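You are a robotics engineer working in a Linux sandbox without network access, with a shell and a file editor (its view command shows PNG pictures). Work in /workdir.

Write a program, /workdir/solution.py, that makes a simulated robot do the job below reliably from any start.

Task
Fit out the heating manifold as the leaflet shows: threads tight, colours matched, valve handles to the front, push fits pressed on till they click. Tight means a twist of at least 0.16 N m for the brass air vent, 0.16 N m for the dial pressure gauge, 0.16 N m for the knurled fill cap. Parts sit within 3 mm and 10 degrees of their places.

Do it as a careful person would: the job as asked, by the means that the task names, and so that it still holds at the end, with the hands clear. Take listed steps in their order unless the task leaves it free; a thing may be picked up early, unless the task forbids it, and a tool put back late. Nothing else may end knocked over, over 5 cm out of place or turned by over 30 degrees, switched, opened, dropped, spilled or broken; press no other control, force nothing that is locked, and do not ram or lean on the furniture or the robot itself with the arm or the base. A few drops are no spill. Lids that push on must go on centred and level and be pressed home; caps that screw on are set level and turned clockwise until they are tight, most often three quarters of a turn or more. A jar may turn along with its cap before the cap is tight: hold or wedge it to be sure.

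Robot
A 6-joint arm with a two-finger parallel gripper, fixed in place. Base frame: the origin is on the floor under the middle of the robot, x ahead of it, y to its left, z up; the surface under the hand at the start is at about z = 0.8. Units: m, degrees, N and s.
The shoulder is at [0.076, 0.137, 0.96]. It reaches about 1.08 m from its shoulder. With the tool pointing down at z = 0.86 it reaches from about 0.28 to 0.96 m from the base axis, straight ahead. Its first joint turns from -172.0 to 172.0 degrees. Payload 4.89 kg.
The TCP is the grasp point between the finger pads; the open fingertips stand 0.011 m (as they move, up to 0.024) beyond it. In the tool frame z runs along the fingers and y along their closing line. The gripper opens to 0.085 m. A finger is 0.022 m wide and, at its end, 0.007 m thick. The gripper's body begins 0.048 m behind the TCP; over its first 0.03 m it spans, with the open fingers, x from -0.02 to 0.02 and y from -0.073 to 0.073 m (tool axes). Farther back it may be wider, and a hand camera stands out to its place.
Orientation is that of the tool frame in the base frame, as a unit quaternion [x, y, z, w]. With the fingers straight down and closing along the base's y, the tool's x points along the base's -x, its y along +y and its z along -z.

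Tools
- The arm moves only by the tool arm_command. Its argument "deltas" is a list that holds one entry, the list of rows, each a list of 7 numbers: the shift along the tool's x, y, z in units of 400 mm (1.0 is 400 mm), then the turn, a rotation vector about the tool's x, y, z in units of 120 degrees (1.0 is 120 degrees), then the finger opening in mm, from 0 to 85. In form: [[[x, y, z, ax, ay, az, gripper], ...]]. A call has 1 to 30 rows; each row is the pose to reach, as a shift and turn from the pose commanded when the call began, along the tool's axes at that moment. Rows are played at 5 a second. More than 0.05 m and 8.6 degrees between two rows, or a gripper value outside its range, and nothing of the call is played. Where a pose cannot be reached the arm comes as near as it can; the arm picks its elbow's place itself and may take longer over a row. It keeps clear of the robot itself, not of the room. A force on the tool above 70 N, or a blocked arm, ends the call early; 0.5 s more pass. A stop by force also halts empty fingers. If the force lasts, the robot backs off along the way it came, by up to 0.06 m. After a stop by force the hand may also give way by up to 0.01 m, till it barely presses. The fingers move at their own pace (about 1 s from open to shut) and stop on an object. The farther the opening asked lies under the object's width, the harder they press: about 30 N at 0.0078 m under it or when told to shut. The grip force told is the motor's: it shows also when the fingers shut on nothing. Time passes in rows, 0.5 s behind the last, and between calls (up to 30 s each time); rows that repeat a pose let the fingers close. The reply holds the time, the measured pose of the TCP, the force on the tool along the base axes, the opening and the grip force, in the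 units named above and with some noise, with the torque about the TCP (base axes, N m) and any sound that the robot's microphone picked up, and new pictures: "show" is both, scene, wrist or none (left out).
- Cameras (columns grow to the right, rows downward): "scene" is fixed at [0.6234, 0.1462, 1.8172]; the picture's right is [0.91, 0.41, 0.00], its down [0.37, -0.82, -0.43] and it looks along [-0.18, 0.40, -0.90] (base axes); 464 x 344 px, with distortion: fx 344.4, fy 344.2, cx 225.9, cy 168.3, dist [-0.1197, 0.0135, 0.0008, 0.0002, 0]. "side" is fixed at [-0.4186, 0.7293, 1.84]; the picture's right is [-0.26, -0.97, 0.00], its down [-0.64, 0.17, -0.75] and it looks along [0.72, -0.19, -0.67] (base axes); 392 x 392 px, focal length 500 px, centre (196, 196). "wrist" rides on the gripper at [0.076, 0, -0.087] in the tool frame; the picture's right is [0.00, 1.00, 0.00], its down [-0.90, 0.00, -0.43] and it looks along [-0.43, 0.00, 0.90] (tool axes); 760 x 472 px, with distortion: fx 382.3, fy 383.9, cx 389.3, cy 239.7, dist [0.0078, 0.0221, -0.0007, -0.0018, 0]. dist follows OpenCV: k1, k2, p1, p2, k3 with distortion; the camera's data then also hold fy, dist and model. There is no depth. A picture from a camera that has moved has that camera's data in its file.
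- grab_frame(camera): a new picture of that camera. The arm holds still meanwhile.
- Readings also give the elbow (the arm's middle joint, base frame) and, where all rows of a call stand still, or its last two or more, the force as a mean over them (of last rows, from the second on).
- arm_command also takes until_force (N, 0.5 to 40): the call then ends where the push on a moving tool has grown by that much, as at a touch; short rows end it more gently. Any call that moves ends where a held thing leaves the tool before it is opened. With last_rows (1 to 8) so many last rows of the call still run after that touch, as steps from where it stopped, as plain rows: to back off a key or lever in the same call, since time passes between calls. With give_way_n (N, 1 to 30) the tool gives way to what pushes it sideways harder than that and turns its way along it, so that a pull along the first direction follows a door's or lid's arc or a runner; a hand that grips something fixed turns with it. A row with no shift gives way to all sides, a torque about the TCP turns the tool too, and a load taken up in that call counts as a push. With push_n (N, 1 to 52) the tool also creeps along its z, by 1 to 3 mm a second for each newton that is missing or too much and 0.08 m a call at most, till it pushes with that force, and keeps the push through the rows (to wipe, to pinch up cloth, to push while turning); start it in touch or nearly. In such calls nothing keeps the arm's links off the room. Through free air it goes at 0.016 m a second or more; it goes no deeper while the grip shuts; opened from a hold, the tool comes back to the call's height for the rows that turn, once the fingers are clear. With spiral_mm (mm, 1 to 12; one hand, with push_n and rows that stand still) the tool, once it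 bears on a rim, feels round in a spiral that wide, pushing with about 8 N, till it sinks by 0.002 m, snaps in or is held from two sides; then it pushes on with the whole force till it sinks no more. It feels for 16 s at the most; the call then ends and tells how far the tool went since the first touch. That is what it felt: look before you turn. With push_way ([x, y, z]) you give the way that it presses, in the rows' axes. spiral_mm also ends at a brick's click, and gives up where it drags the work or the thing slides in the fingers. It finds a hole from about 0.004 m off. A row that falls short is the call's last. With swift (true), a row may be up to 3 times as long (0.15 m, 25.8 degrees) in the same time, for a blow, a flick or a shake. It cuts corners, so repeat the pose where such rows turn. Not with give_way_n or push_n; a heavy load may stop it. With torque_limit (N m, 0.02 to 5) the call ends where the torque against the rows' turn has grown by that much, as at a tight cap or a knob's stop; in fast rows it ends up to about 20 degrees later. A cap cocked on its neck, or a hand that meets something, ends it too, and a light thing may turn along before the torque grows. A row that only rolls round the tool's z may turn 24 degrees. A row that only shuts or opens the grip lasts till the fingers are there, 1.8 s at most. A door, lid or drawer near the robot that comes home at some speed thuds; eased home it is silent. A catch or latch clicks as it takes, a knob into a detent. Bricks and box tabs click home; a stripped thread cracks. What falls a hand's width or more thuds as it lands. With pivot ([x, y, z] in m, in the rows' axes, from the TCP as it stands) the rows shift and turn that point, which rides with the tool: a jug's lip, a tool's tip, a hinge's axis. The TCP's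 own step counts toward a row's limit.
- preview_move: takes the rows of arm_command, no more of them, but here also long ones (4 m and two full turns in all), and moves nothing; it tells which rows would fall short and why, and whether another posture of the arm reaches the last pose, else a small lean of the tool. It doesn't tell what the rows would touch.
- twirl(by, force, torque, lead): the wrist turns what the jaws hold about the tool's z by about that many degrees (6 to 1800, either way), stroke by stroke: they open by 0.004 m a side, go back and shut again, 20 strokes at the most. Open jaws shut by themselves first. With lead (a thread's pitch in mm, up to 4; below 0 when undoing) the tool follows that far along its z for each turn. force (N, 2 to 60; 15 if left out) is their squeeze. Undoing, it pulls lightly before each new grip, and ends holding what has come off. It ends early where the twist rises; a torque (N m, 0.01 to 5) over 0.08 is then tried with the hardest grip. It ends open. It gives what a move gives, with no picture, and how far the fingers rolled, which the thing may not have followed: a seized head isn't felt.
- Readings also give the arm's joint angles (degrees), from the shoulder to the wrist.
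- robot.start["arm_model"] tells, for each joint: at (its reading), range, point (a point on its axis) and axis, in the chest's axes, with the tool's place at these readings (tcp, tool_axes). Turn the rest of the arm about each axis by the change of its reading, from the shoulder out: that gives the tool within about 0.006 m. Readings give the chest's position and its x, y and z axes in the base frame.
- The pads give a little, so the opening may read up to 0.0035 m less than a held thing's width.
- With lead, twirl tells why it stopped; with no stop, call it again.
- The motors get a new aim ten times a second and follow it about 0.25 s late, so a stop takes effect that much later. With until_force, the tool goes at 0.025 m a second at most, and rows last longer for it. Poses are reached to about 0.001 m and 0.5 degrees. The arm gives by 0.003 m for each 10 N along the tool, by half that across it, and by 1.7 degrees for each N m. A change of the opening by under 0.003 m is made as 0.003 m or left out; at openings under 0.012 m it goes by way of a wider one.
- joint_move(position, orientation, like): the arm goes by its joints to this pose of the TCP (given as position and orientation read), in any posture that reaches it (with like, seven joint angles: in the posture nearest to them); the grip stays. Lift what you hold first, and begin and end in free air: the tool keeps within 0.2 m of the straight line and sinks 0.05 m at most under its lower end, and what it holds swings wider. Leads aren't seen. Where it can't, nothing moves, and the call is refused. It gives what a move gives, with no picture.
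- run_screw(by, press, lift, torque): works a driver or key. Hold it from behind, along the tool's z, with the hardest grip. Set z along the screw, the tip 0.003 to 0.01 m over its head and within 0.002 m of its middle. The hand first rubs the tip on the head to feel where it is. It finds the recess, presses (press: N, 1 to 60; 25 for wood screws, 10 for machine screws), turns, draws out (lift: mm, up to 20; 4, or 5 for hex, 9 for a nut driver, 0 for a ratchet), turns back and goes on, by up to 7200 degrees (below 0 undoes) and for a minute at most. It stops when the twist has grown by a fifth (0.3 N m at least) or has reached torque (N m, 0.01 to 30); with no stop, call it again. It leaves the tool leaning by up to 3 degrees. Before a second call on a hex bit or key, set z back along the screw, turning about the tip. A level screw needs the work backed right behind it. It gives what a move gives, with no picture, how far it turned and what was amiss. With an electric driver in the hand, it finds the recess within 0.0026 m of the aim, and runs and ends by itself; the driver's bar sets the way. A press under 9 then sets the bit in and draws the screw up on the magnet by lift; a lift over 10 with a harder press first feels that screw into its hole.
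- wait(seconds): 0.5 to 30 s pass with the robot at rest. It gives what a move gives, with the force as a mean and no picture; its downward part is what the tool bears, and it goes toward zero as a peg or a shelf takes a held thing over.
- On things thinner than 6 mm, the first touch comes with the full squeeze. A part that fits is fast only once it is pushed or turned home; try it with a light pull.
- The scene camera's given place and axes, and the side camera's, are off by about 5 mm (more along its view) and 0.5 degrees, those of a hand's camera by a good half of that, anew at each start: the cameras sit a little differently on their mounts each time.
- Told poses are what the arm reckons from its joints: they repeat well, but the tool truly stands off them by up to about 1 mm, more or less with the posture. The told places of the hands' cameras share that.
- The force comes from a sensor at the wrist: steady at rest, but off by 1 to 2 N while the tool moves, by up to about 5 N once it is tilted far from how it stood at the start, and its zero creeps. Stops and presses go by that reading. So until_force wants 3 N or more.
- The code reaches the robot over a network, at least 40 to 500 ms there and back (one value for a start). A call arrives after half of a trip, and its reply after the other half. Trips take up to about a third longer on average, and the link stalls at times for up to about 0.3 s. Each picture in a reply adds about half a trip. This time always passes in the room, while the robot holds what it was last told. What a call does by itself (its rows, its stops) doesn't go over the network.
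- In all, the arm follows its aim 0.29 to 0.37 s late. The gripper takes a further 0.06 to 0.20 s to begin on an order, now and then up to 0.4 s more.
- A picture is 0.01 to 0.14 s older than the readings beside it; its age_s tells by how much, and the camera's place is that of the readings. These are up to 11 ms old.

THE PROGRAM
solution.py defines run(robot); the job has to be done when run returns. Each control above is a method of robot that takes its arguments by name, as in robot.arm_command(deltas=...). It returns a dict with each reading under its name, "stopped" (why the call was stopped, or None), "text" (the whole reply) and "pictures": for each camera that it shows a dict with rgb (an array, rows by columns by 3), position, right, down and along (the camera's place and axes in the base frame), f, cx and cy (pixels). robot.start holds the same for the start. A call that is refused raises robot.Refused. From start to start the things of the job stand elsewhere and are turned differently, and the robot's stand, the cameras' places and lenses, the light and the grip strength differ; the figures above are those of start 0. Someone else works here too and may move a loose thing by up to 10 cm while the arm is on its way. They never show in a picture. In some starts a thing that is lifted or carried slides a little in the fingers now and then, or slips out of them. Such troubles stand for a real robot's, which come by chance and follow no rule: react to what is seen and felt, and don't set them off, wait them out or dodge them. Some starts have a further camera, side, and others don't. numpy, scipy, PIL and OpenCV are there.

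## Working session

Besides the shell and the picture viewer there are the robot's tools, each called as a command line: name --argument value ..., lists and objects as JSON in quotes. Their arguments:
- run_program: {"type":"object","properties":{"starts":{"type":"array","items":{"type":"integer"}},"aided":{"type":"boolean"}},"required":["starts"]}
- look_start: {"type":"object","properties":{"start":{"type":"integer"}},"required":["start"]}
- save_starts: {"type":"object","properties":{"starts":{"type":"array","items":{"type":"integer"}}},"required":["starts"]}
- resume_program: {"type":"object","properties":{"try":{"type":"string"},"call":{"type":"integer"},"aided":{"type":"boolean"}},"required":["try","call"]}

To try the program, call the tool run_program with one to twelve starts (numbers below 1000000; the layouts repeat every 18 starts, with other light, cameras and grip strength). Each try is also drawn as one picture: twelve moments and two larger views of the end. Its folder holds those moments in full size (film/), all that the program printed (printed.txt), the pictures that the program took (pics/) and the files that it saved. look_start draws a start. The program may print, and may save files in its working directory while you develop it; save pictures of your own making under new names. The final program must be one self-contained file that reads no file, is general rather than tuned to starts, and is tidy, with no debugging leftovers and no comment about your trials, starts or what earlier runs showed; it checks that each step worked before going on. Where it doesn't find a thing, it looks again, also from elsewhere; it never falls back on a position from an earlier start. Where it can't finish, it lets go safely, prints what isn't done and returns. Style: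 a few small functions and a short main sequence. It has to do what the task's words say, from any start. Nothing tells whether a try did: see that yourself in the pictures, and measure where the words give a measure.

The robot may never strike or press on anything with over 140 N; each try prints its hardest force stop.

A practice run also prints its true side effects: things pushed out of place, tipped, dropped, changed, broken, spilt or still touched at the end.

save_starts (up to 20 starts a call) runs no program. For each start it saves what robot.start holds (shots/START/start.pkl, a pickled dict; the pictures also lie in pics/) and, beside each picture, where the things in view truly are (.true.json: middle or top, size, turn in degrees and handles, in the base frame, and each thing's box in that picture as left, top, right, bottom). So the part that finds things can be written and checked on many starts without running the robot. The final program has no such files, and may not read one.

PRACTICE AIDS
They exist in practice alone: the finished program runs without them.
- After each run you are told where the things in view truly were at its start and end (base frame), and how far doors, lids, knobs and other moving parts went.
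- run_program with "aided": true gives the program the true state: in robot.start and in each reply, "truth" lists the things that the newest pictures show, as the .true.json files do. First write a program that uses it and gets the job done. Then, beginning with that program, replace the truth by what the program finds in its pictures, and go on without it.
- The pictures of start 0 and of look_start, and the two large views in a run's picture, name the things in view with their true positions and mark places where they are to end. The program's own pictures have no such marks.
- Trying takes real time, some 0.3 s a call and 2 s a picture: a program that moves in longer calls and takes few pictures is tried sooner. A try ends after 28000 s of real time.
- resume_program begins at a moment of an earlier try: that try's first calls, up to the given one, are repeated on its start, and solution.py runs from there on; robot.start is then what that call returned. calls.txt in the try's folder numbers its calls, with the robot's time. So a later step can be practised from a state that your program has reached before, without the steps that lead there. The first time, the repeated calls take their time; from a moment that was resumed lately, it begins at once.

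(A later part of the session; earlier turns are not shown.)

```bash
cd /workdir; ls dev dev/src; wc -l dev/src/*; cat dev/build.sh; cat dev/src/00_head* dev/src/10_arm* dev/src/20_view*
```

```text
dev:
ba.py
ba8.npy
base.py
base2.py
bench1.py
bench2.py
build.sh
cands.pkl
collect.py
crop.py
data.py
dbg.py
dv.py
f1.txt
f2.txt
inst.pkl
inst.py
inst.txt
lib.py
mat.pkl
mos.py
prof.py
prof2.py
prof3.py
rec.py
src
t1.py
t2.py
t3.py
t4.py
t5.py
t6.py
t_cal.py
t_cloud.py
t_dbg.py
t_find.py
t_fix.py
t_kin.py
t_mat.py
t_plan.py
t_show.py
t_spot.py
t_tone.py
tones.pkl
x.py

dev/src:
00_head.py
10_arm.py
20_view.py
30_manifold.py
40_parts.py
45_find.py
50_cloud.py
60_motion.py
70_plan.py
80_job.py
  104 dev/src/00_head.py
   60 dev/src/10_arm.py
  135 dev/src/20_view.py
   88 dev/src/30_manifold.py
  118 dev/src/40_parts.py
  135 dev/src/45_find.py
   62 dev/src/50_cloud.py
  128 dev/src/60_motion.py
   62 dev/src/70_plan.py
  302 dev/src/80_job.py
 1194 total
#!/bin/bash
# build.sh [extra file]: concatenates src into solution.py (and lib.py for offline tests)
cd /workdir; cat dev/src/*.py > dev/lib.py; cat dev/src/*.py $1 > solution.py
"""Fit out a heating manifold: screw in vent, gauge and fill cap, then press on valves, tails and caps.

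Poses are 4 x 4 matrices in the base frame, often stacked. The manifold's frame lies on its base plate, x along the
ports and y away from the labels. A part's frame lies in the middle of its foot, z along its axis.
"""
from dataclasses import dataclass
from functools import cached_property

import cv2
import numpy as np
from scipy.optimize import least_squares
from scipy.spatial import cKDTree
from scipy.spatial.transform import Rotation

MM = 0.001
X, Y, Z = np.eye(3)


class Trouble(Exception):
    """A step did not work out."""


# ---------------------------------------------------------------- geometry

def norm(v):
    return np.linalg.norm(v, axis=-1)


def unit(v):
    return v / np.maximum(norm(v), 1e-12)[..., None]


def dot(a, b):
    return (a * b).sum(-1)


def wrapped(degrees):
    return (degrees + 180) % 360 - 180


def angle(a, b):
    return np.degrees(np.arccos(np.clip(dot(unit(a), unit(b)), -1, 1)))


def frame(origin, x=X, z=Z):
    """The pose at origin with this z axis and its x axis as near to x as can be."""
    origin, x, z = np.broadcast_arrays(origin, x, unit(z))
    y = unit(np.cross(z, x))
    pose = np.zeros(origin.shape[:-1] + (4, 4))
    pose[..., :3, :] = np.stack([np.cross(y, z), y, z, origin], -1)
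    pose[..., 3, 3] = 1
    return pose


def shift(vector):
    return frame(np.asarray(vector, float))


def turn(axis, degrees):
    return step(np.concatenate(np.broadcast_arrays(0 * X, np.radians(degrees)[..., None] * axis), -1))


def step(six):
    """The pose for a shift and a rotation vector."""
    pose = shift(six[..., :3])
    pose[..., :3, :3] = Rotation.from_rotvec(six[..., 3:].reshape(-1, 3)).as_matrix().reshape(six.shape[:-1] + (3, 3))
    return pose


def step_between(a, b):
    between = np.linalg.inv(a) @ b
    return np.r_[between[:3, 3], Rotation.from_matrix(between[:3, :3]).as_rotvec()]


def place(pose, points):
    return points @ np.swapaxes(pose[..., :3, :3], -1, -2) + pose[..., None, :3, 3]


def local(pose, points):
    return (points - pose[..., None, :3, 3]) @ pose[..., :3, :3]


def origin(pose):
    return pose[..., :3, 3]


def axis(pose, index=2):
    return pose[..., :3, index]


def heading(pose):
    return np.degrees(np.arctan2(pose[..., 1, 0], pose[..., 0, 0]))


def grid(*ranges):
    return np.stack(np.meshgrid(*ranges, indexing="ij"), -1).reshape(-1, len(ranges)).astype(float)


def around(count):
    """Unit vectors all round the z axis."""
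    return axis(turn(Z, np.arange(count) * 360 / count), 0)


DOWN = frame(0 * X, Y * -1, -Z)  # fingers down, camera on the front side


# ---------------------------------------------------------------- the arm's shape

UPPER_ARM, FOREARM, SIDE_STEP, WRIST, HAND = 0.425, 0.392, 0.134, 0.100, 0.242
JOINT_LIMITS = np.array([[-165, -90, 14, -60, 22, -168], [165, 105, 150, 250, 158, 168]])


def joints_for(base, tool):
    """The joint angles for tool poses, elbow up; NaN where a pose is out of comfortable reach."""
    wrist = origin(tool) - HAND * axis(tool) - base
    with np.errstate(invalid="ignore"):
        pan = np.arctan2(wrist[..., 1], wrist[..., 0]) - np.arcsin(SIDE_STEP / norm(wrist[..., :2]))
        ahead = np.stack([np.cos(pan), np.sin(pan), 0 * pan], -1)
        side = np.cross(Z, ahead)
        link = unit(np.cross(axis(tool), side))
        out, up = dot(wrist - WRIST * link, ahead), (wrist - WRIST * link)[..., 2]
        elbow = np.arccos((out ** 2 + up ** 2 - UPPER_ARM ** 2 - FOREARM ** 2) / (2 * UPPER_ARM * FOREARM))
        lift = np.arctan2(out, up) - np.arctan2(FOREARM * np.sin(elbow), UPPER_ARM + FOREARM * np.cos(elbow))
        pitch = lift + elbow + np.arctan2(link[..., 2], dot(link, ahead))
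        swing = np.arccos(np.clip(dot(axis(tool), side), -1, 1))
        roll = np.arctan2(dot(link, axis(tool, 1)), -dot(link, axis(tool, 0)))
    joints = np.degrees(np.stack([pan, lift, elbow, pitch, swing, roll], -1))
    within = ((joints >= JOINT_LIMITS[0]) & (joints <= JOINT_LIMITS[1])).all(-1)
    return np.where(within[..., None], joints, np.nan)


def links_at(base, joints):
    """The poses of the elbow, the two wrist joints and the tool."""
    pan, lift, elbow, pitch, swing, roll = np.moveaxis(joints, -1, 0)
    at_elbow = shift(base) @ turn(Z, pan) @ turn(Y, lift) @ shift(UPPER_ARM * Z) @ turn(Y, elbow)
    at_pitch = at_elbow @ shift(FOREARM * Z) @ turn(Y, -pitch)
    at_swing = at_pitch @ shift(WRIST * X + SIDE_STEP * Y) @ turn(X, 90 - swing)
    return at_elbow, at_pitch, at_swing, at_swing @ turn(Y, 180) @ shift(HAND * Z) @ turn(Z, roll)


def tip_length(opening):
    """How far the fingertips stand beyond the TCP."""
    return np.sqrt(0.0572 ** 2 - (opening / 2 - 0.0049) ** 2) - 0.0325


def hand_balls(opening):
    """Balls (x, y, z, radius) in the tool frame that fill fingers, gripper and camera."""
    finger = [(x, 3.7, -z, 4.2) for x in (-7.5, 0, 7.5) for z in (3.7, 10, 17, 24, 31)]
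    finger += [(x, y, -z, 7.5) for x in (-7, 7) for y, z in ((8, 34), (16, 43), (26, 51), (8, 47))]
    finger = np.array(finger) * MM + [0, opening / 2, tip_length(opening), 0]
    knuckle = np.array([(x, y + k * opening / MM, z, 13) for x in (-7, 7)
                        for y, k, z in ((30, 0.36, -45), (42, 0.22, -60), (45, 0.12, -78), (12, 0.3, -55))]) * MM
    body = [(0, 0, z, 41) for z in (-100, -125, -150, -180, -210)]
    camera = [(50, 0, -125, 22), (80, 0, -108, 30)]
    half = np.vstack([finger, knuckle])
    return np.vstack([half, half * [1, -1, 1, 1], np.array(body + camera) * MM])


def arm_balls(base, joints, balls):
    """The centres and radii of the given balls on the tool and of balls along wrist and forearm."""
    at_elbow, at_pitch, at_swing, tool = links_at(base, joints)
    centres = [place(tool, balls[:, :3]), place(at_elbow, np.outer([0.1, 0.17, 0.24, 0.31], Z)),
               place(at_pitch, np.outer([-0.02, 0.04, 0.09, 0.134], Y)), place(at_swing, np.outer([-0.05, 0], X))]
    return np.concatenate(centres, -2), np.r_[balls[:, 3], np.full(10, 0.058)]


# ---------------------------------------------------------------- pictures

CONTRAST = np.float32([1, 2, 1.5])  # how much a step in each of the three tones counts
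MOUNT_SPREAD = np.repeat([3 * MM, 0.006], 3)
COLOURS = ("red", "blue", "yellow")
MATERIALS = {  # how common; mean and spread of the tones, counted from the kit board's; how redness goes with warmth
    "board": (3, (0, 0, 0), (0.22, 0.017, 0.06), 0.46),
    "table": (3, (0.16, -0.08, -0.185), (0.18, 0.011, 0.027), 0.68),
    "brass": (1, (-0.63, 0.14, 0.7), (0.3, 0.035, 0.19), 0.29),
    "copper": (1, (-0.83, 0.46, 0.41), (0.21, 0.07, 0.2), 0.5),
    "steel": (1, (-0.35, -0.095, -0.21), (0.32, 0.04, 0.12), 0.54),
    "white": (1, (0.27, -0.13, -0.217), (0.24, 0.013, 0.036), 0.65),
    "black": (1, (-1.15, -0.09, -0.2), (0.35, 0.033, 0.1), 0.51),
    "red": (1, (-0.98, 0.8, 0), (0.24, 0.14, 0.085), 0.17),
    "blue": (1, (-0.82, -0.41, -0.7), (0.2, 0.05, 0.11), 1.0),
    "yellow": (1, (-0.62, 0.085, 1.0), (0.28, 0.034, 0.35), 0.05),
    "any": (3, (-0.5, 0.05, 0), (0.8, 0.25, 0.5), 0.4)}


class View:
    """A picture with its camera. mount corrects the told camera pose; the hand's balls mark what the hand hides."""

    def __init__(self, picture, mount=np.eye(4), balance=0.0, tool=None, opening=0.0):
        self.told = frame(np.array(picture["position"]), np.array(picture["right"]), np.array(picture["along"]))
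        self.focal = np.array([picture["f"], picture.get("fy", picture["f"])])
        self.centre = np.array([picture["cx"], picture["cy"]])
        self.lens = picture.get("dist", np.zeros(5))
        self.camera, self.tool, self.opening = self.told @ mount, tool, opening
        self.rgb = picture["rgb"]
        self.tones = tones(self.rgb, 0.7) - np.float32(balance)
        self.free = np.zeros(self.rgb.shape[:2], np.uint8)
        self.free[3:-3, 3:-3] = 1
        if tool is not None:
            balls = hand_balls(opening)
            centres = place(tool, balls[:, :3])
            for pixel, depth, radius in zip(self.project(centres), local(self.camera, centres)[:, 2], balls[:, 3]):
                if depth > 0.04:
                    cv2.circle(self.free, np.int32(pixel).tolist(), int(self.focal[0] * radius / depth), 0, -1)

    @cached_property
    def likeness(self):
        """For each material and pixel: by how much the pixel's tones speak for that material, as 40 times a logarithm."""
        odds, shares = [], np.float32([material[0] for material in MATERIALS.values()])
        for _, mean, spread, slope in MATERIALS.values():
            off = (self.tones - np.float32(mean)) @ np.float32([[1, 0, 0], [0, 1, 0], [0, -slope, 1]] / np.array(spread))
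            odds.append((1 + off ** 2 @ np.full(3, 0.1, np.float32)) ** -6.5 / float(np.prod(spread)))
        odds[-1] = np.tensordot(shares / shares.sum(), odds, 1)
        likeness = np.int8(np.log(np.clip(odds / odds[-1], 0.14, 20)) * 40)
        for index, name in enumerate(MATERIALS):
            if name in COLOURS:
                likeness[index] = cv2.dilate(np.int16(likeness[index]), np.ones((3, 3)))
            if name == "steel":
                likeness[index] = np.maximum(likeness[index], -25)
        return likeness

    def evidence(self, pixels, materials):
        """The likeness at the pixels to the materials with these numbers, and whether the pixels show the room."""
        column, row = np.moveaxis(np.int32(pixels + 0.5).clip(0, np.subtract(self.free.shape[::-1], 1)), -1, 0)
        return self.likeness[materials, row, column] / np.float32(40), self.free[row, column]

    def project(self, points):
        return self.pixels((points - origin(self.camera)) @ self.camera[:3, :3])

    def pixels(self, seen):
        """Where points in the camera's frame show in the picture."""
        x, y = np.moveaxis(np.clip(seen[..., :2] / np.maximum(seen[..., 2:], 1e-6), -1.5, 1.5), -1, 0)
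        k1, k2, p1, p2, k3 = self.lens
        r = x * x + y * y
        gain = 1 + r * (k1 + r * (k2 + r * k3)) + 2 * p1 * y + 2 * p2 * x
        return np.stack([x * gain + p2 * r, y * gain + p1 * r], -1) * self.focal + self.centre


def sample(image, pixels):
    """The image's values at pixel positions of any shape; zero outside."""
    flat = np.float32(pixels).reshape(-1, 2)
    rows = np.pad(flat, ((0, 1024 - len(flat) % 1024), (0, 0))).reshape(-1, 1024, 2)
    values = cv2.remap(image, rows, None, cv2.INTER_LINEAR)
    return values.reshape(-1, *image.shape[2:])[:len(flat)].reshape(pixels.shape[:-1] + image.shape[2:])


def tones(rgb, blur):
    """Brightness, redness and warmth on a logarithmic scale, so that shade changes only the first."""
    r, g, b = np.moveaxis(np.log(cv2.GaussianBlur(np.float32(rgb), (0, 0), blur) + 8), -1, 0)
    return np.stack([(r + g + b) / 3, r - g, g - b], -1)


def edges_near(view, points, tangents, reach):
    """For points of an outline: the edge pixels next to them, the outline's normals there and the edges' strength."""
    pixels = view.project(points)
    along = unit(view.project(points + tangents * 1e-4) - pixels)
    across, offsets = along[:, ::-1] * [1, -1], np.arange(-reach - 0.8, reach + 0.81, 0.2)
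    line = pixels[:, None] + across[:, None] * offsets[:, None]
    profile = sum(sample(view.tones, line + k * along[:, None]) for k in (-1, 0, 1)) / 3
    strength, offsets = norm((profile[:, 8:] - profile[:, :-8]) * CONTRAST), offsets[4:-4]
    peaks = (strength >= np.roll(strength, 1, 1)) & (strength >= np.roll(strength, -1, 1))
    peaks[:, [0, -1]] = False
    best = np.argmax(peaks * np.sqrt(strength) * np.exp(-(offsets / reach) ** 2), 1)
    edges = pixels + across * offsets[best, None]
    askew = norm((sample(view.tones, edges + 0.8 * along) - sample(view.tones, edges - 0.8 * along)) * CONTRAST)
    return edges, across, ((peaks * strength)[np.arange(len(best)), best] - 1.5 * askew) * sample(view.free, pixels)


def fit(views, outline, pose, pivot, spread, reaches, mount=None):
    """Moves a model until its outline lies on the edges in the views; with mount, corrects the camera's mount too.

    spread says how far the model may shift along and turn about the axes of pivot (m, radians). Returns the pose,
    the mount and the share of the outline that lies on edges.
    """
    start, held = np.eye(4) if mount is None else mount, np.linalg.inv(pivot) @ pose
    spread = np.r_[spread, np.zeros(6) if mount is None else MOUNT_SPREAD] + 1e-9
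    change, nudges = np.zeros(12), np.vstack([np.zeros(12), 1e-5 * np.eye(12)])
    for reach in reaches:
        trials = change + nudges
        poses, remounts = pivot @ step(trials[:, :6]) @ held, step(-change[6:]) @ step(trials[:, 6:])
        slopes, misses, weights, shown = [], [], [], 0
        for view in views:
            if mount is not None:
                view.camera = view.told @ start @ step(change[6:])
            points, tangents = outline(local(poses[0], origin(view.camera)[None])[0])
            shown += sample(view.free, view.project(place(poses[0], points))).sum()
            edge, across, strength = edges_near(view, place(poses[0], points), tangents @ poses[0, :3, :3].T, reach)
            miss = dot(view.pixels(local(view.camera @ remounts, place(poses, points))) - edge, across)
            slopes.append((miss[1:] - miss[0]).T / 1e-5 * spread)
            misses.append(miss[0])
            weights.append(np.clip((strength - 0.01) / 0.08, 0, 1))
        slopes, misses, weights = map(np.concatenate, (slopes, misses, weights))
        move = np.zeros(12)
        for _ in range(4):
            trust = weights / (1 + ((misses + slopes @ move) / max(0.5, reach / 4)) ** 2) ** 2 / max(1, reach / 2) ** 2
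            move = -np.linalg.solve(slopes.T * trust @ slopes + np.eye(12), slopes.T * trust @ misses + change / spread)
        change = change + move * spread
    support = (weights * (abs(misses + slopes @ move) < 0.8)).sum() / max(shown, 20)
    return pivot @ step(change[:6]) @ held, start @ step(change[6:]), support
```

```bash
cd /workdir; cat dev/src/30_manifold* dev/src/40_parts* dev/src/45_find*
```

```text
# ---------------------------------------------------------------- the manifold

TABLE, BOARD = -15.5 * MM, -6.5 * MM  # heights in the manifold's frame
PORTS = (np.arange(6) - 2.5) * 58 * MM
LABEL_Y, LABEL_HALF = -36 * MM, np.array([20, 9]) * MM
LABEL_COLOURS = [(125, 118, 108)] + [(135, 55, 50), (60, 80, 115), (120, 90, 20)] + [(125, 118, 108)] * 2
PLATE_COLOUR = (45, 43, 42)
BOSS, STUB = np.array([(62.9, 12), (62.9, 6.8)]) * MM, np.array([(76, 7.5), (56.9, 12.3)]) * MM  # (height, radius)
RIMS = [BOSS, STUB, STUB, STUB, BOSS, np.array([(67.5, 5.8)]) * MM]


def label_strip(pixel):
    """The row of labels as it looks from above."""
    x, y = np.meshgrid(np.arange(-0.174, 0.1741, pixel), np.arange(-0.012, 0.0121, pixel))
    strip = np.full(x.shape + (3,), PLATE_COLOUR, np.float32)
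    for port, colour in zip(PORTS, LABEL_COLOURS):
        strip[(abs(x - port) < LABEL_HALF[0]) & (abs(y) < LABEL_HALF[1])] = colour
    return tones(strip, 0.7)


def match_labels(view, middle, reach, yaws, pixel):
    """The best match of the label strip within reach of middle: its score and the manifold's pose."""
    strip, steps = label_strip(pixel) * CONTRAST, np.arange(-reach - 0.18, reach + 0.18, pixel)
    picture = tones(view.rgb, 1.1) * CONTRAST
    flat = np.stack(np.broadcast_arrays(steps, steps[abs(steps) < reach + 0.02, None], 0), -1)
    best = (-1, None)
    for yaw in yaws:
        plane = shift(middle) @ turn(Z, yaw)
        scores = cv2.matchTemplate(sample(picture, view.project(place(plane, flat))), strip, cv2.TM_CCOEFF_NORMED)
        _, score, _, (column, row) = cv2.minMaxLoc(scores)
        if score > best[0]:
            found = flat[row + len(strip) // 2, column + strip.shape[1] // 2]
            best = (score, plane @ shift(found - LABEL_Y * Y))
    return best


def spot_manifold(view, height):
    """Searches a whole picture for the manifold: the score and its pose."""
    eye, along = origin(view.camera), axis(view.camera)
    middle = eye + along * (height - eye[2]) / min(along[2], -0.3)
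    score, pose = match_labels(view, middle, 0.5, np.arange(0, 360, 4.0), 4 * MM)
    return match_labels(view, origin(pose @ shift(LABEL_Y * Y)), 0.02, heading(pose) + np.arange(-4, 4.1, 0.5), 2 * MM)


def manifold_outline(eye):
    """Points and tangents on the labels' borders and on the rims of the ports."""
    x, y = np.linspace(-0.85, 0.85, 8), np.linspace(-0.7, 0.7, 4)
    border = np.vstack([grid(x, [-1, 1], [0]), grid([-1, 1], y, [0])]) * [*LABEL_HALF, 0] + LABEL_Y * Y
    sides = np.repeat([X, Y], [16, 8], 0)
    points, tangents = [], []
    for port, rims in zip(PORTS, RIMS):
        hidden = border[:, 1] + (eye[1] - border[:, 1]) * 0.05 / eye[2] > -0.017
        points.append(border[~hidden] + port * X)
        tangents.append(sides[~hidden])
        for height, radius in rims:
            points.append(around(20) * radius + [port, 0, height])
            tangents.append(np.cross(Z, around(20)))
    return np.vstack(points), np.vstack(tangents)


def calibrate(views, rough):
    """The manifold's pose and the correction of the hand camera's mount, from views at different angles."""
    ends, spread = grid(PORTS[[0, 5]], [LABEL_Y], [0]), np.array([0.02, 0.02, 0.01, 1e-9, 1e-9, 0.05])
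    matches = [match_labels(view, origin(rough @ shift(LABEL_Y * Y)), 0.035, heading(rough) + np.arange(-2, 2.1, 0.5),
                            1.5 * MM) for view in views]
    seen = [(view, view.project(place(pose, ends))) for view, (score, pose) in zip(views, matches) if score > 0.62]
    if len(seen) < 4:
        raise Trouble("the manifold's labels were not seen well enough")

    def misses(change):
        points, mount = place(rough @ step(change[:6] * spread), ends), step(change[6:] * MOUNT_SPREAD)
        return np.r_[np.ravel([view.pixels(local(view.told @ mount, points)) - at for view, at in seen]), change]

    change = least_squares(misses, np.zeros(12), loss="soft_l1").x
    pose = rough @ step(change[:6] * spread)
    return fit(views, manifold_outline, pose, pose, spread, [4, 3, 3, 2, 2], step(change[6:] * MOUNT_SPREAD))[:2]


def manifold_skin():
    """Points on the manifold's body, ports and base plate."""
    along = np.arange(-0.178, 0.18, 0.004)
    points = [grid(along, np.linspace(-0.016, 0.016, 9), [0.0525]), grid(along, [-0.016, 0.016], [0.025, 0.035, 0.045]),
              grid(along, np.linspace(-0.05, 0.05, 21), [0])]
    for port, rims in zip(PORTS, RIMS):
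        points += [around(16) * radius + [port, 0, height] for height, radius in rims]
    return np.vstack(points)


# ---------------------------------------------------------------- the parts

class Shape:
    """A turned part. Its profile runs from foot to top: height and radius in mm, and the material that follows.

    telling names the materials to search for, hold the heights between which the fingers may take it, and sure
    the quality from which a fit is believed. A valve's handle is a box, given by its middle and half its size.
    """

    def __init__(self, profile, telling, hold, sure, handle=None, sunk=-1.0):
        self.profile, self.handle, self.sunk = np.array([row[:2] for row in profile]) * MM, handle, sunk
        self.length, self.radius = self.profile.max(0)
        self.middle, self.hold, self.sure = self.length / 2 * Z, np.array(hold) * MM, sure
        spots = []
        for start, end, row in zip(self.profile, self.profile[1:], profile):
            count = int(norm(end - start) / 0.0025) + 1
            spots += [(*start + (end - start) * (k + 0.5) / count, *unit(end - start), norm(end - start) / count, row[2])
                      for k in range(count)]
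        *columns, materials = zip(*spots)
        self.spots = np.array(columns)  # height, radius, slope along z and outward, length
        height, radius, rise, spread, length = self.spots
        area = np.cumsum(radius * length)
        picks = np.searchsorted(area, np.linspace(0, area[-1], 242)[1:-1])
        outward = axis(turn(Z, np.arange(len(picks)) * 137.5), 0)
        self.skin = outward * radius[picks, None] + np.outer(height[picks], Z)
        self.normals = outward * rise[picks, None] - np.outer(spread[picks], Z)
        materials = np.array(materials)[picks].tolist()
        if handle is not None:
            faces = np.repeat([X, -X, Y, -Y], 12, 0)
            across = np.tile(grid([0], [0], np.linspace(-0.9, 0.9, 12)), (4, 1))
            self.skin = np.vstack([self.skin, handle[0] + handle[1] * (faces + across)])
            self.normals, materials = np.vstack([self.normals, faces]), materials + [telling[0]] * len(faces)
        self.materials = np.array([list(MATERIALS).index(name) for name in materials])
        self.telling = [list(MATERIALS).index(name) for name in telling]
        self.patches = np.float32([np.equal(materials, name) for name in sorted(set(materials) - {"any"})]).T

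    def contains(self, points, margin):
        """Whether points lie in the part when that is made so much thicker."""
        height, radii = points[..., 2], self.profile[1:-1]
        inside = norm(points[..., :2]) < np.interp(height, *radii.T) + margin
        inside &= abs(height - self.length / 2) < self.length / 2 + margin
        if self.handle is not None:
            inside |= (abs(points - self.handle[0]) < self.handle[1] + margin).all(-1)
        return inside

    def outline(self, eye, whole=False):
        """Points and tangents on the rims and the silhouette that show from the eye."""
        rims = self.profile[1:-1]
        points = [(around(24) * rims[:, 1, None, None] + Z * rims[:, 0, None, None]).reshape(-1, 3)]
        tangents = [np.tile(np.cross(Z, around(24)), (len(rims), 1))]
        height, radius, rise, spread, _ = self.spots[:, self.spots[2] > 0.3]
        cosine = (radius + spread / rise * (eye[2] - height)) / max(norm(eye[:2]), 1e-6)
        for side in (1, -1):
            bearing = np.arctan2(eye[1], eye[0]) + side * np.arccos(np.clip(cosine, -1, 1))
            outward = np.stack([np.cos(bearing), np.sin(bearing), 0 * bearing], -1)
            points.append((outward * radius[:, None] + np.outer(height, Z))[abs(cosine) < 1])
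            tangents.append((outward * spread[:, None] + np.outer(rise, Z))[abs(cosine) < 1])
        if self.handle is not None:
            for index, count in ((1, 3), (2, 10)):
                ranges = [np.linspace(-0.7, 0.7, count) if k == index else (-1, 1) for k in range(3)]
                points.append(self.handle[0] + self.handle[1] * grid(*ranges))
                tangents.append(np.tile(np.eye(3)[index], (4 * count, 1)))
        points, tangents = np.vstack(points), np.vstack(tangents)
        rays = points + unit(eye - points) * np.array([1, 2, 4, 7, 11, 16, 23, 32])[:, None, None] * MM
        shown = ~self.contains(rays, -0.15 * MM).any(0) & ((points[:, 2] > self.sunk) | whole)
        return points[shown], tangents[shown]


def valve(colour):
    return Shape([(0, 0, "any"), (0, 8.3, "steel"), (0, 12.7, "steel"), (3, 13.2, colour), (10, 13.2, "steel"),
                  (23, 11.3, "steel"), (24.5, 13, "steel"), (35.5, 13, "steel"), (37, 11.3, "steel"),
                  (50, 13.2, colour), (57, 13.2, "steel"), (60, 12.7, "steel"), (60, 8.3, "any"), (60, 0, "")],
                 [colour, "steel"], (0, 60), 0.55, np.array([[22.7, 0, 30], [2.3, 5.7, 15.7]]) * MM)


def tail(colour):
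    return Shape([(0, 0, "any"), (0, 7.5, "any"), (35, 7.5, colour), (65, 7.5, "copper"), (90, 7.5, "copper"),
                  (90, 6.4, "any"), (90, 0, "")], [colour, "copper"], (50, 90), 0.48, sunk=0.037)


VENT = Shape([(0, 0, "brass"), (0, 5.8, "brass"), (10, 5.8, "brass"), (10, 10.3, "brass"), (18, 10.3, "brass"),
              (22, 15.8, "brass"), (55, 15.8, "brass"), (59.5, 4.7, "black"), (67, 4.7, "black"), (67, 0, "")],
             ["brass"], (22, 55), 0.6)
GAUGE = Shape([(0, 0, "brass"), (0, 5.8, "brass"), (10, 5.8, "brass"), (10, 9.3, "brass"), (24, 9.3, "black"),
               (24, 21.8, "black"), (43, 21.8, "black"), (44, 20.4, "white"), (44, 0, "")],
              ["black", "white"], (24, 43), 0.62)
FILL_CAP = Shape([(0, 0, "black"), (0, 5.5, "brass"), (0, 13.2, "brass"), (15, 13.2, "brass"), (17, 11.3, "brass"),
                  (17, 0, "")], ["brass"], (1, 15), 0.87)
CAP = Shape([(0, 0, "any"), (0, 8.3, "white"), (0, 11.8, "white"), (2, 12.4, "any"), (5.5, 12.4, "white"),
             (22.5, 12.4, "white"), (26, 9.7, "white"), (26, 0, "")], ["white"], (2, 23), 0.92)


@dataclass(eq=False)
class Part:
    """One part of the job. Its foot meets the port at the height entry, slips in to ready and is home at seat."""
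    name: str
    shape: Shape
    port: int
    entry: float
    ready: float
    seat: float
    threaded: bool = False
    pose: np.ndarray = None
    in_port: bool = False
    done: bool = False


def leaflet():
    """The parts in the order of the leaflet's steps."""
    colours = list(enumerate(["red", "blue", "yellow"], 1))
    return ([Part("air vent", VENT, 0, 0.0629, 0.0585, 0.0535, True),
             Part("pressure gauge", GAUGE, 4, 0.0629, 0.0585, 0.0535, True),
             Part("fill cap", FILL_CAP, 5, 0.0675, 0.0615, 0.0565, True)]
            + [Part(f"{colour} valve", valve(colour), port, 0.076, 0.064, 0.0575) for port, colour in colours]
            + [Part(f"{colour} tail", tail(colour), port, 0.1175, 0.0985, 0.0975) for port, colour in colours]
            + [Part(f"cap on the {colour} tail", CAP, port, 0.1875, 0.169, 0.1675) for port, colour in colours])


# ---------------------------------------------------------------- finding parts

RANDOM = np.random.default_rng(0)
UPRIGHT = turn(Z, np.zeros(5))


def toppled(shape):
    """The other stances that the part may rest in: lying, leaning and, if it is squat, upside down."""
    stances = np.concatenate([turn(around(16), 90), turn(around(8), 55), turn(around(6), 27), turn(X[None], 180)])
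    return stances if shape.length < 3 * shape.radius else stances[:-1]


def board_tone(views, bench):
    points = place(bench, grid(np.linspace(-0.32, 0.32, 33), np.linspace(-0.17, -0.07, 11), [BOARD]))
    pixels = [view.project(points) for view in views]
    return np.median(np.vstack([sample(view.tones, at)[sample(view.free, at) > 0]
                                for view, at in zip(views, pixels)]), 0)


def floor_under(bench, points, margin=0.0):
    """The height of the board or the table under the points."""
    at = local(bench, points)
    on_board = (abs(at[..., 0]) < 0.33 + margin) & (abs(at[..., 1] + 0.035) < 0.14 + margin)
    return origin(bench)[2] + np.where(on_board, BOARD, TABLE)


def in_manifold(bench, points):
    at = local(bench, points)
    return (abs(at[..., 0]) < 0.18) & (abs(at[..., 1]) < 0.02)


def colour_score(views, shape, poses):
    """How well the colours in the views suit the part at each pose: its own on it, and others just round it."""
    sizes = shape.patches.sum(0)
    sums = np.zeros((4,) + poses.shape[:-2] + sizes.shape)
    for index, view in enumerate(views):
        some, seen = slice(index % 2, None, 2), np.linalg.inv(view.camera) @ poses
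        points, normals = place(seen, shape.skin[some]), shape.normals[some] @ np.swapaxes(seen[..., :3, :3], -1, -2)
        facing = -dot(unit(points), normals)
        front, rim = (facing > 0.25) * facing, abs(facing) < 0.25
        likeness, free = view.evidence(view.pixels(points + normals * rim[..., None] * 0.003), shape.materials[some])
        sums += np.stack([front * free * likeness, front * (0.3 + 0.7 * free),
                          rim * free * np.maximum(likeness, 0), rim * free]) @ shape.patches[some]
    on, off = sums[::2] / (sums[1::2] + 0.01 * len(views) * sizes)
    return (on - 0.6 * off) @ (sizes ** 0.5 / (sizes ** 0.5).sum())


def bare_share(views, shape, pose):
    """The share of the part's surroundings in the views that is bare board or table."""
    points, normals, bare, shown = place(pose, shape.skin), shape.normals @ pose[:3, :3].T, 0, 1
    for view in views:
        rim = abs(dot(unit(points - origin(view.camera)), normals)) < 0.25
        likeness, free = view.evidence(view.project(points[rim] + 0.007 * normals[rim]), np.array([[0], [1]]))
        bare, shown = bare + (free * (likeness.max(0) > 0)).sum(), shown + free.sum()
    return bare / shown


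def seeds(views, bench, shape, count):
    """The places on the bench where the part's telling colours stand out most."""
    flat = grid(np.arange(-0.55, 0.55, 0.004), np.arange(-0.45, 0.3, 0.004), [0]).reshape(275, -1, 3)
    found, size = [], np.sqrt(shape.radius * shape.length / 2) / 0.008
    for height in BOARD + np.array([shape.radius, shape.length * 0.6]):
        points, total, seen = place(bench, flat + height * Z), 0, 1.0
        for view in views:
            likeness, free = view.evidence(view.project(points), np.array(shape.telling)[:, None, None])
            total, seen = total + free * np.maximum([likeness[0], likeness.max(0)], -0.5), seen + free
        means = np.where(in_manifold(bench, points), -0.5, total / seen)
        contrast = sum(cv2.GaussianBlur(mean, (0, 0), size) - cv2.GaussianBlur(mean, (0, 0), 3 * size) for mean in means)
        peaks = (contrast == cv2.dilate(contrast, np.ones((7, 7)))) & (contrast > 0)
        found += zip(contrast[peaks], points[peaks])
    places = []
    for _, point in sorted(found, key=lambda peak: -peak[0]):
        if all(norm((point - other)[:2]) > 0.02 for other in places):
            places.append(point)
    return places[:count]


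def guesses_near(views, bench, shape, seed, stances):
    """For each stance the part's best pose near the seed, by colour alone, best first. The best of many are varied."""
    count, sway = 40 if shape.handle is None else 160, 0.1 * (stances is not UPRIGHT)
    scatter = RANDOM.normal(0, 0.3 * shape.length, (len(stances), count, 3)) * RANDOM.random((count, 1)) ** 0.5
    middles = shift(seed + scatter) @ stances[:, None] @ turn(Z, RANDOM.uniform(0, 360, count))
    for spread in (1, 0.8, 0.6, 0.4, 0.3, 0.2, 0):
        poses = middles @ shift(-shape.middle)
        skin = place(poses, shape.skin[::2])
        poses[..., 2, 3] += (floor_under(bench, skin, -0.003) - skin[..., 2]).max(-1)
        scores = colour_score(views, shape, poses) - 5 * in_manifold(bench, skin).mean(-1)
        best = np.take_along_axis(poses, np.argsort(-scores)[:, :2, None, None], 1)
        changes = RANDOM.normal(0, spread, (len(stances), 2, 10, 6)) * [0.005, 0.005, 0.005, sway, sway, 0.6]
        changes[:, :, 0] = 0
        middles = (best[:, :, None] @ shift(shape.middle) @ step(changes)).reshape(len(stances), -1, 4, 4)
    scores = scores.max(1)
    return scores.max(), best[np.argsort(-scores)[:6], 0]


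def settle(views, shape, guesses, reaches=(4, 3, 2, 2)):
    """Fits the part's outline to the views from each guess. Returns the best fit's quality and pose."""
    spread, results = [0.005, 0.005, 0.005, 0.15, 0.15, 0 if shape.handle is None else 0.3], []
    for guess in guesses:
        pose, _, support = fit(views, shape.outline, guess, guess @ shift(shape.middle), spread, reaches)
        results.append((support + 0.25 * colour_score(views, shape, pose) + 0.3 * bare_share(views, shape, pose), pose))
    return max(results, key=lambda result: result[0])


def best_views(views, point, count=6):
    """The nearest views that show the point."""
    showing = [view for view in views if sample(view.free, view.project(point))]
    return sorted(showing, key=lambda view: norm(origin(view.camera) - point))[:count]


def middle_of(shape, pose):
    return origin(pose @ shift(shape.middle))


def distinct(shape, fits):
    """The fits, best first, without those that are the same thing again."""
    kept = []
    for quality, pose in sorted(fits, key=lambda result: -result[0]):
        if all(norm(middle_of(shape, pose) - middle_of(shape, other)) > 0.02 for _, other in kept):
            kept.append((quality, pose))
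    return kept


def search(views, bench, shape, count):
    """Qualities and poses of what may be parts of this shape. Toppled ones are sought if too few stand upright."""
    spots = [(best_views(views, seed), seed) for seed in seeds(views, bench, shape, 12)]
    spots = [(near, seed) for near, seed in spots if len(near) > 1]
    fits = [settle(near, shape, guesses_near(near, bench, shape, seed, UPRIGHT)[1]) for near, seed in spots]
    if sum(quality > shape.sure + 0.1 for quality, _ in distinct(shape, fits)) < count:
        rest = [(*guesses_near(near, bench, shape, seed, toppled(shape)), near)
                for (near, seed), (quality, _) in zip(spots, fits) if quality < shape.sure + 0.1]
        fits += [settle(near, shape, guesses) for _, guesses, near in sorted(rest, key=lambda one: -one[0])[:6]]
    return distinct(shape, fits)
```

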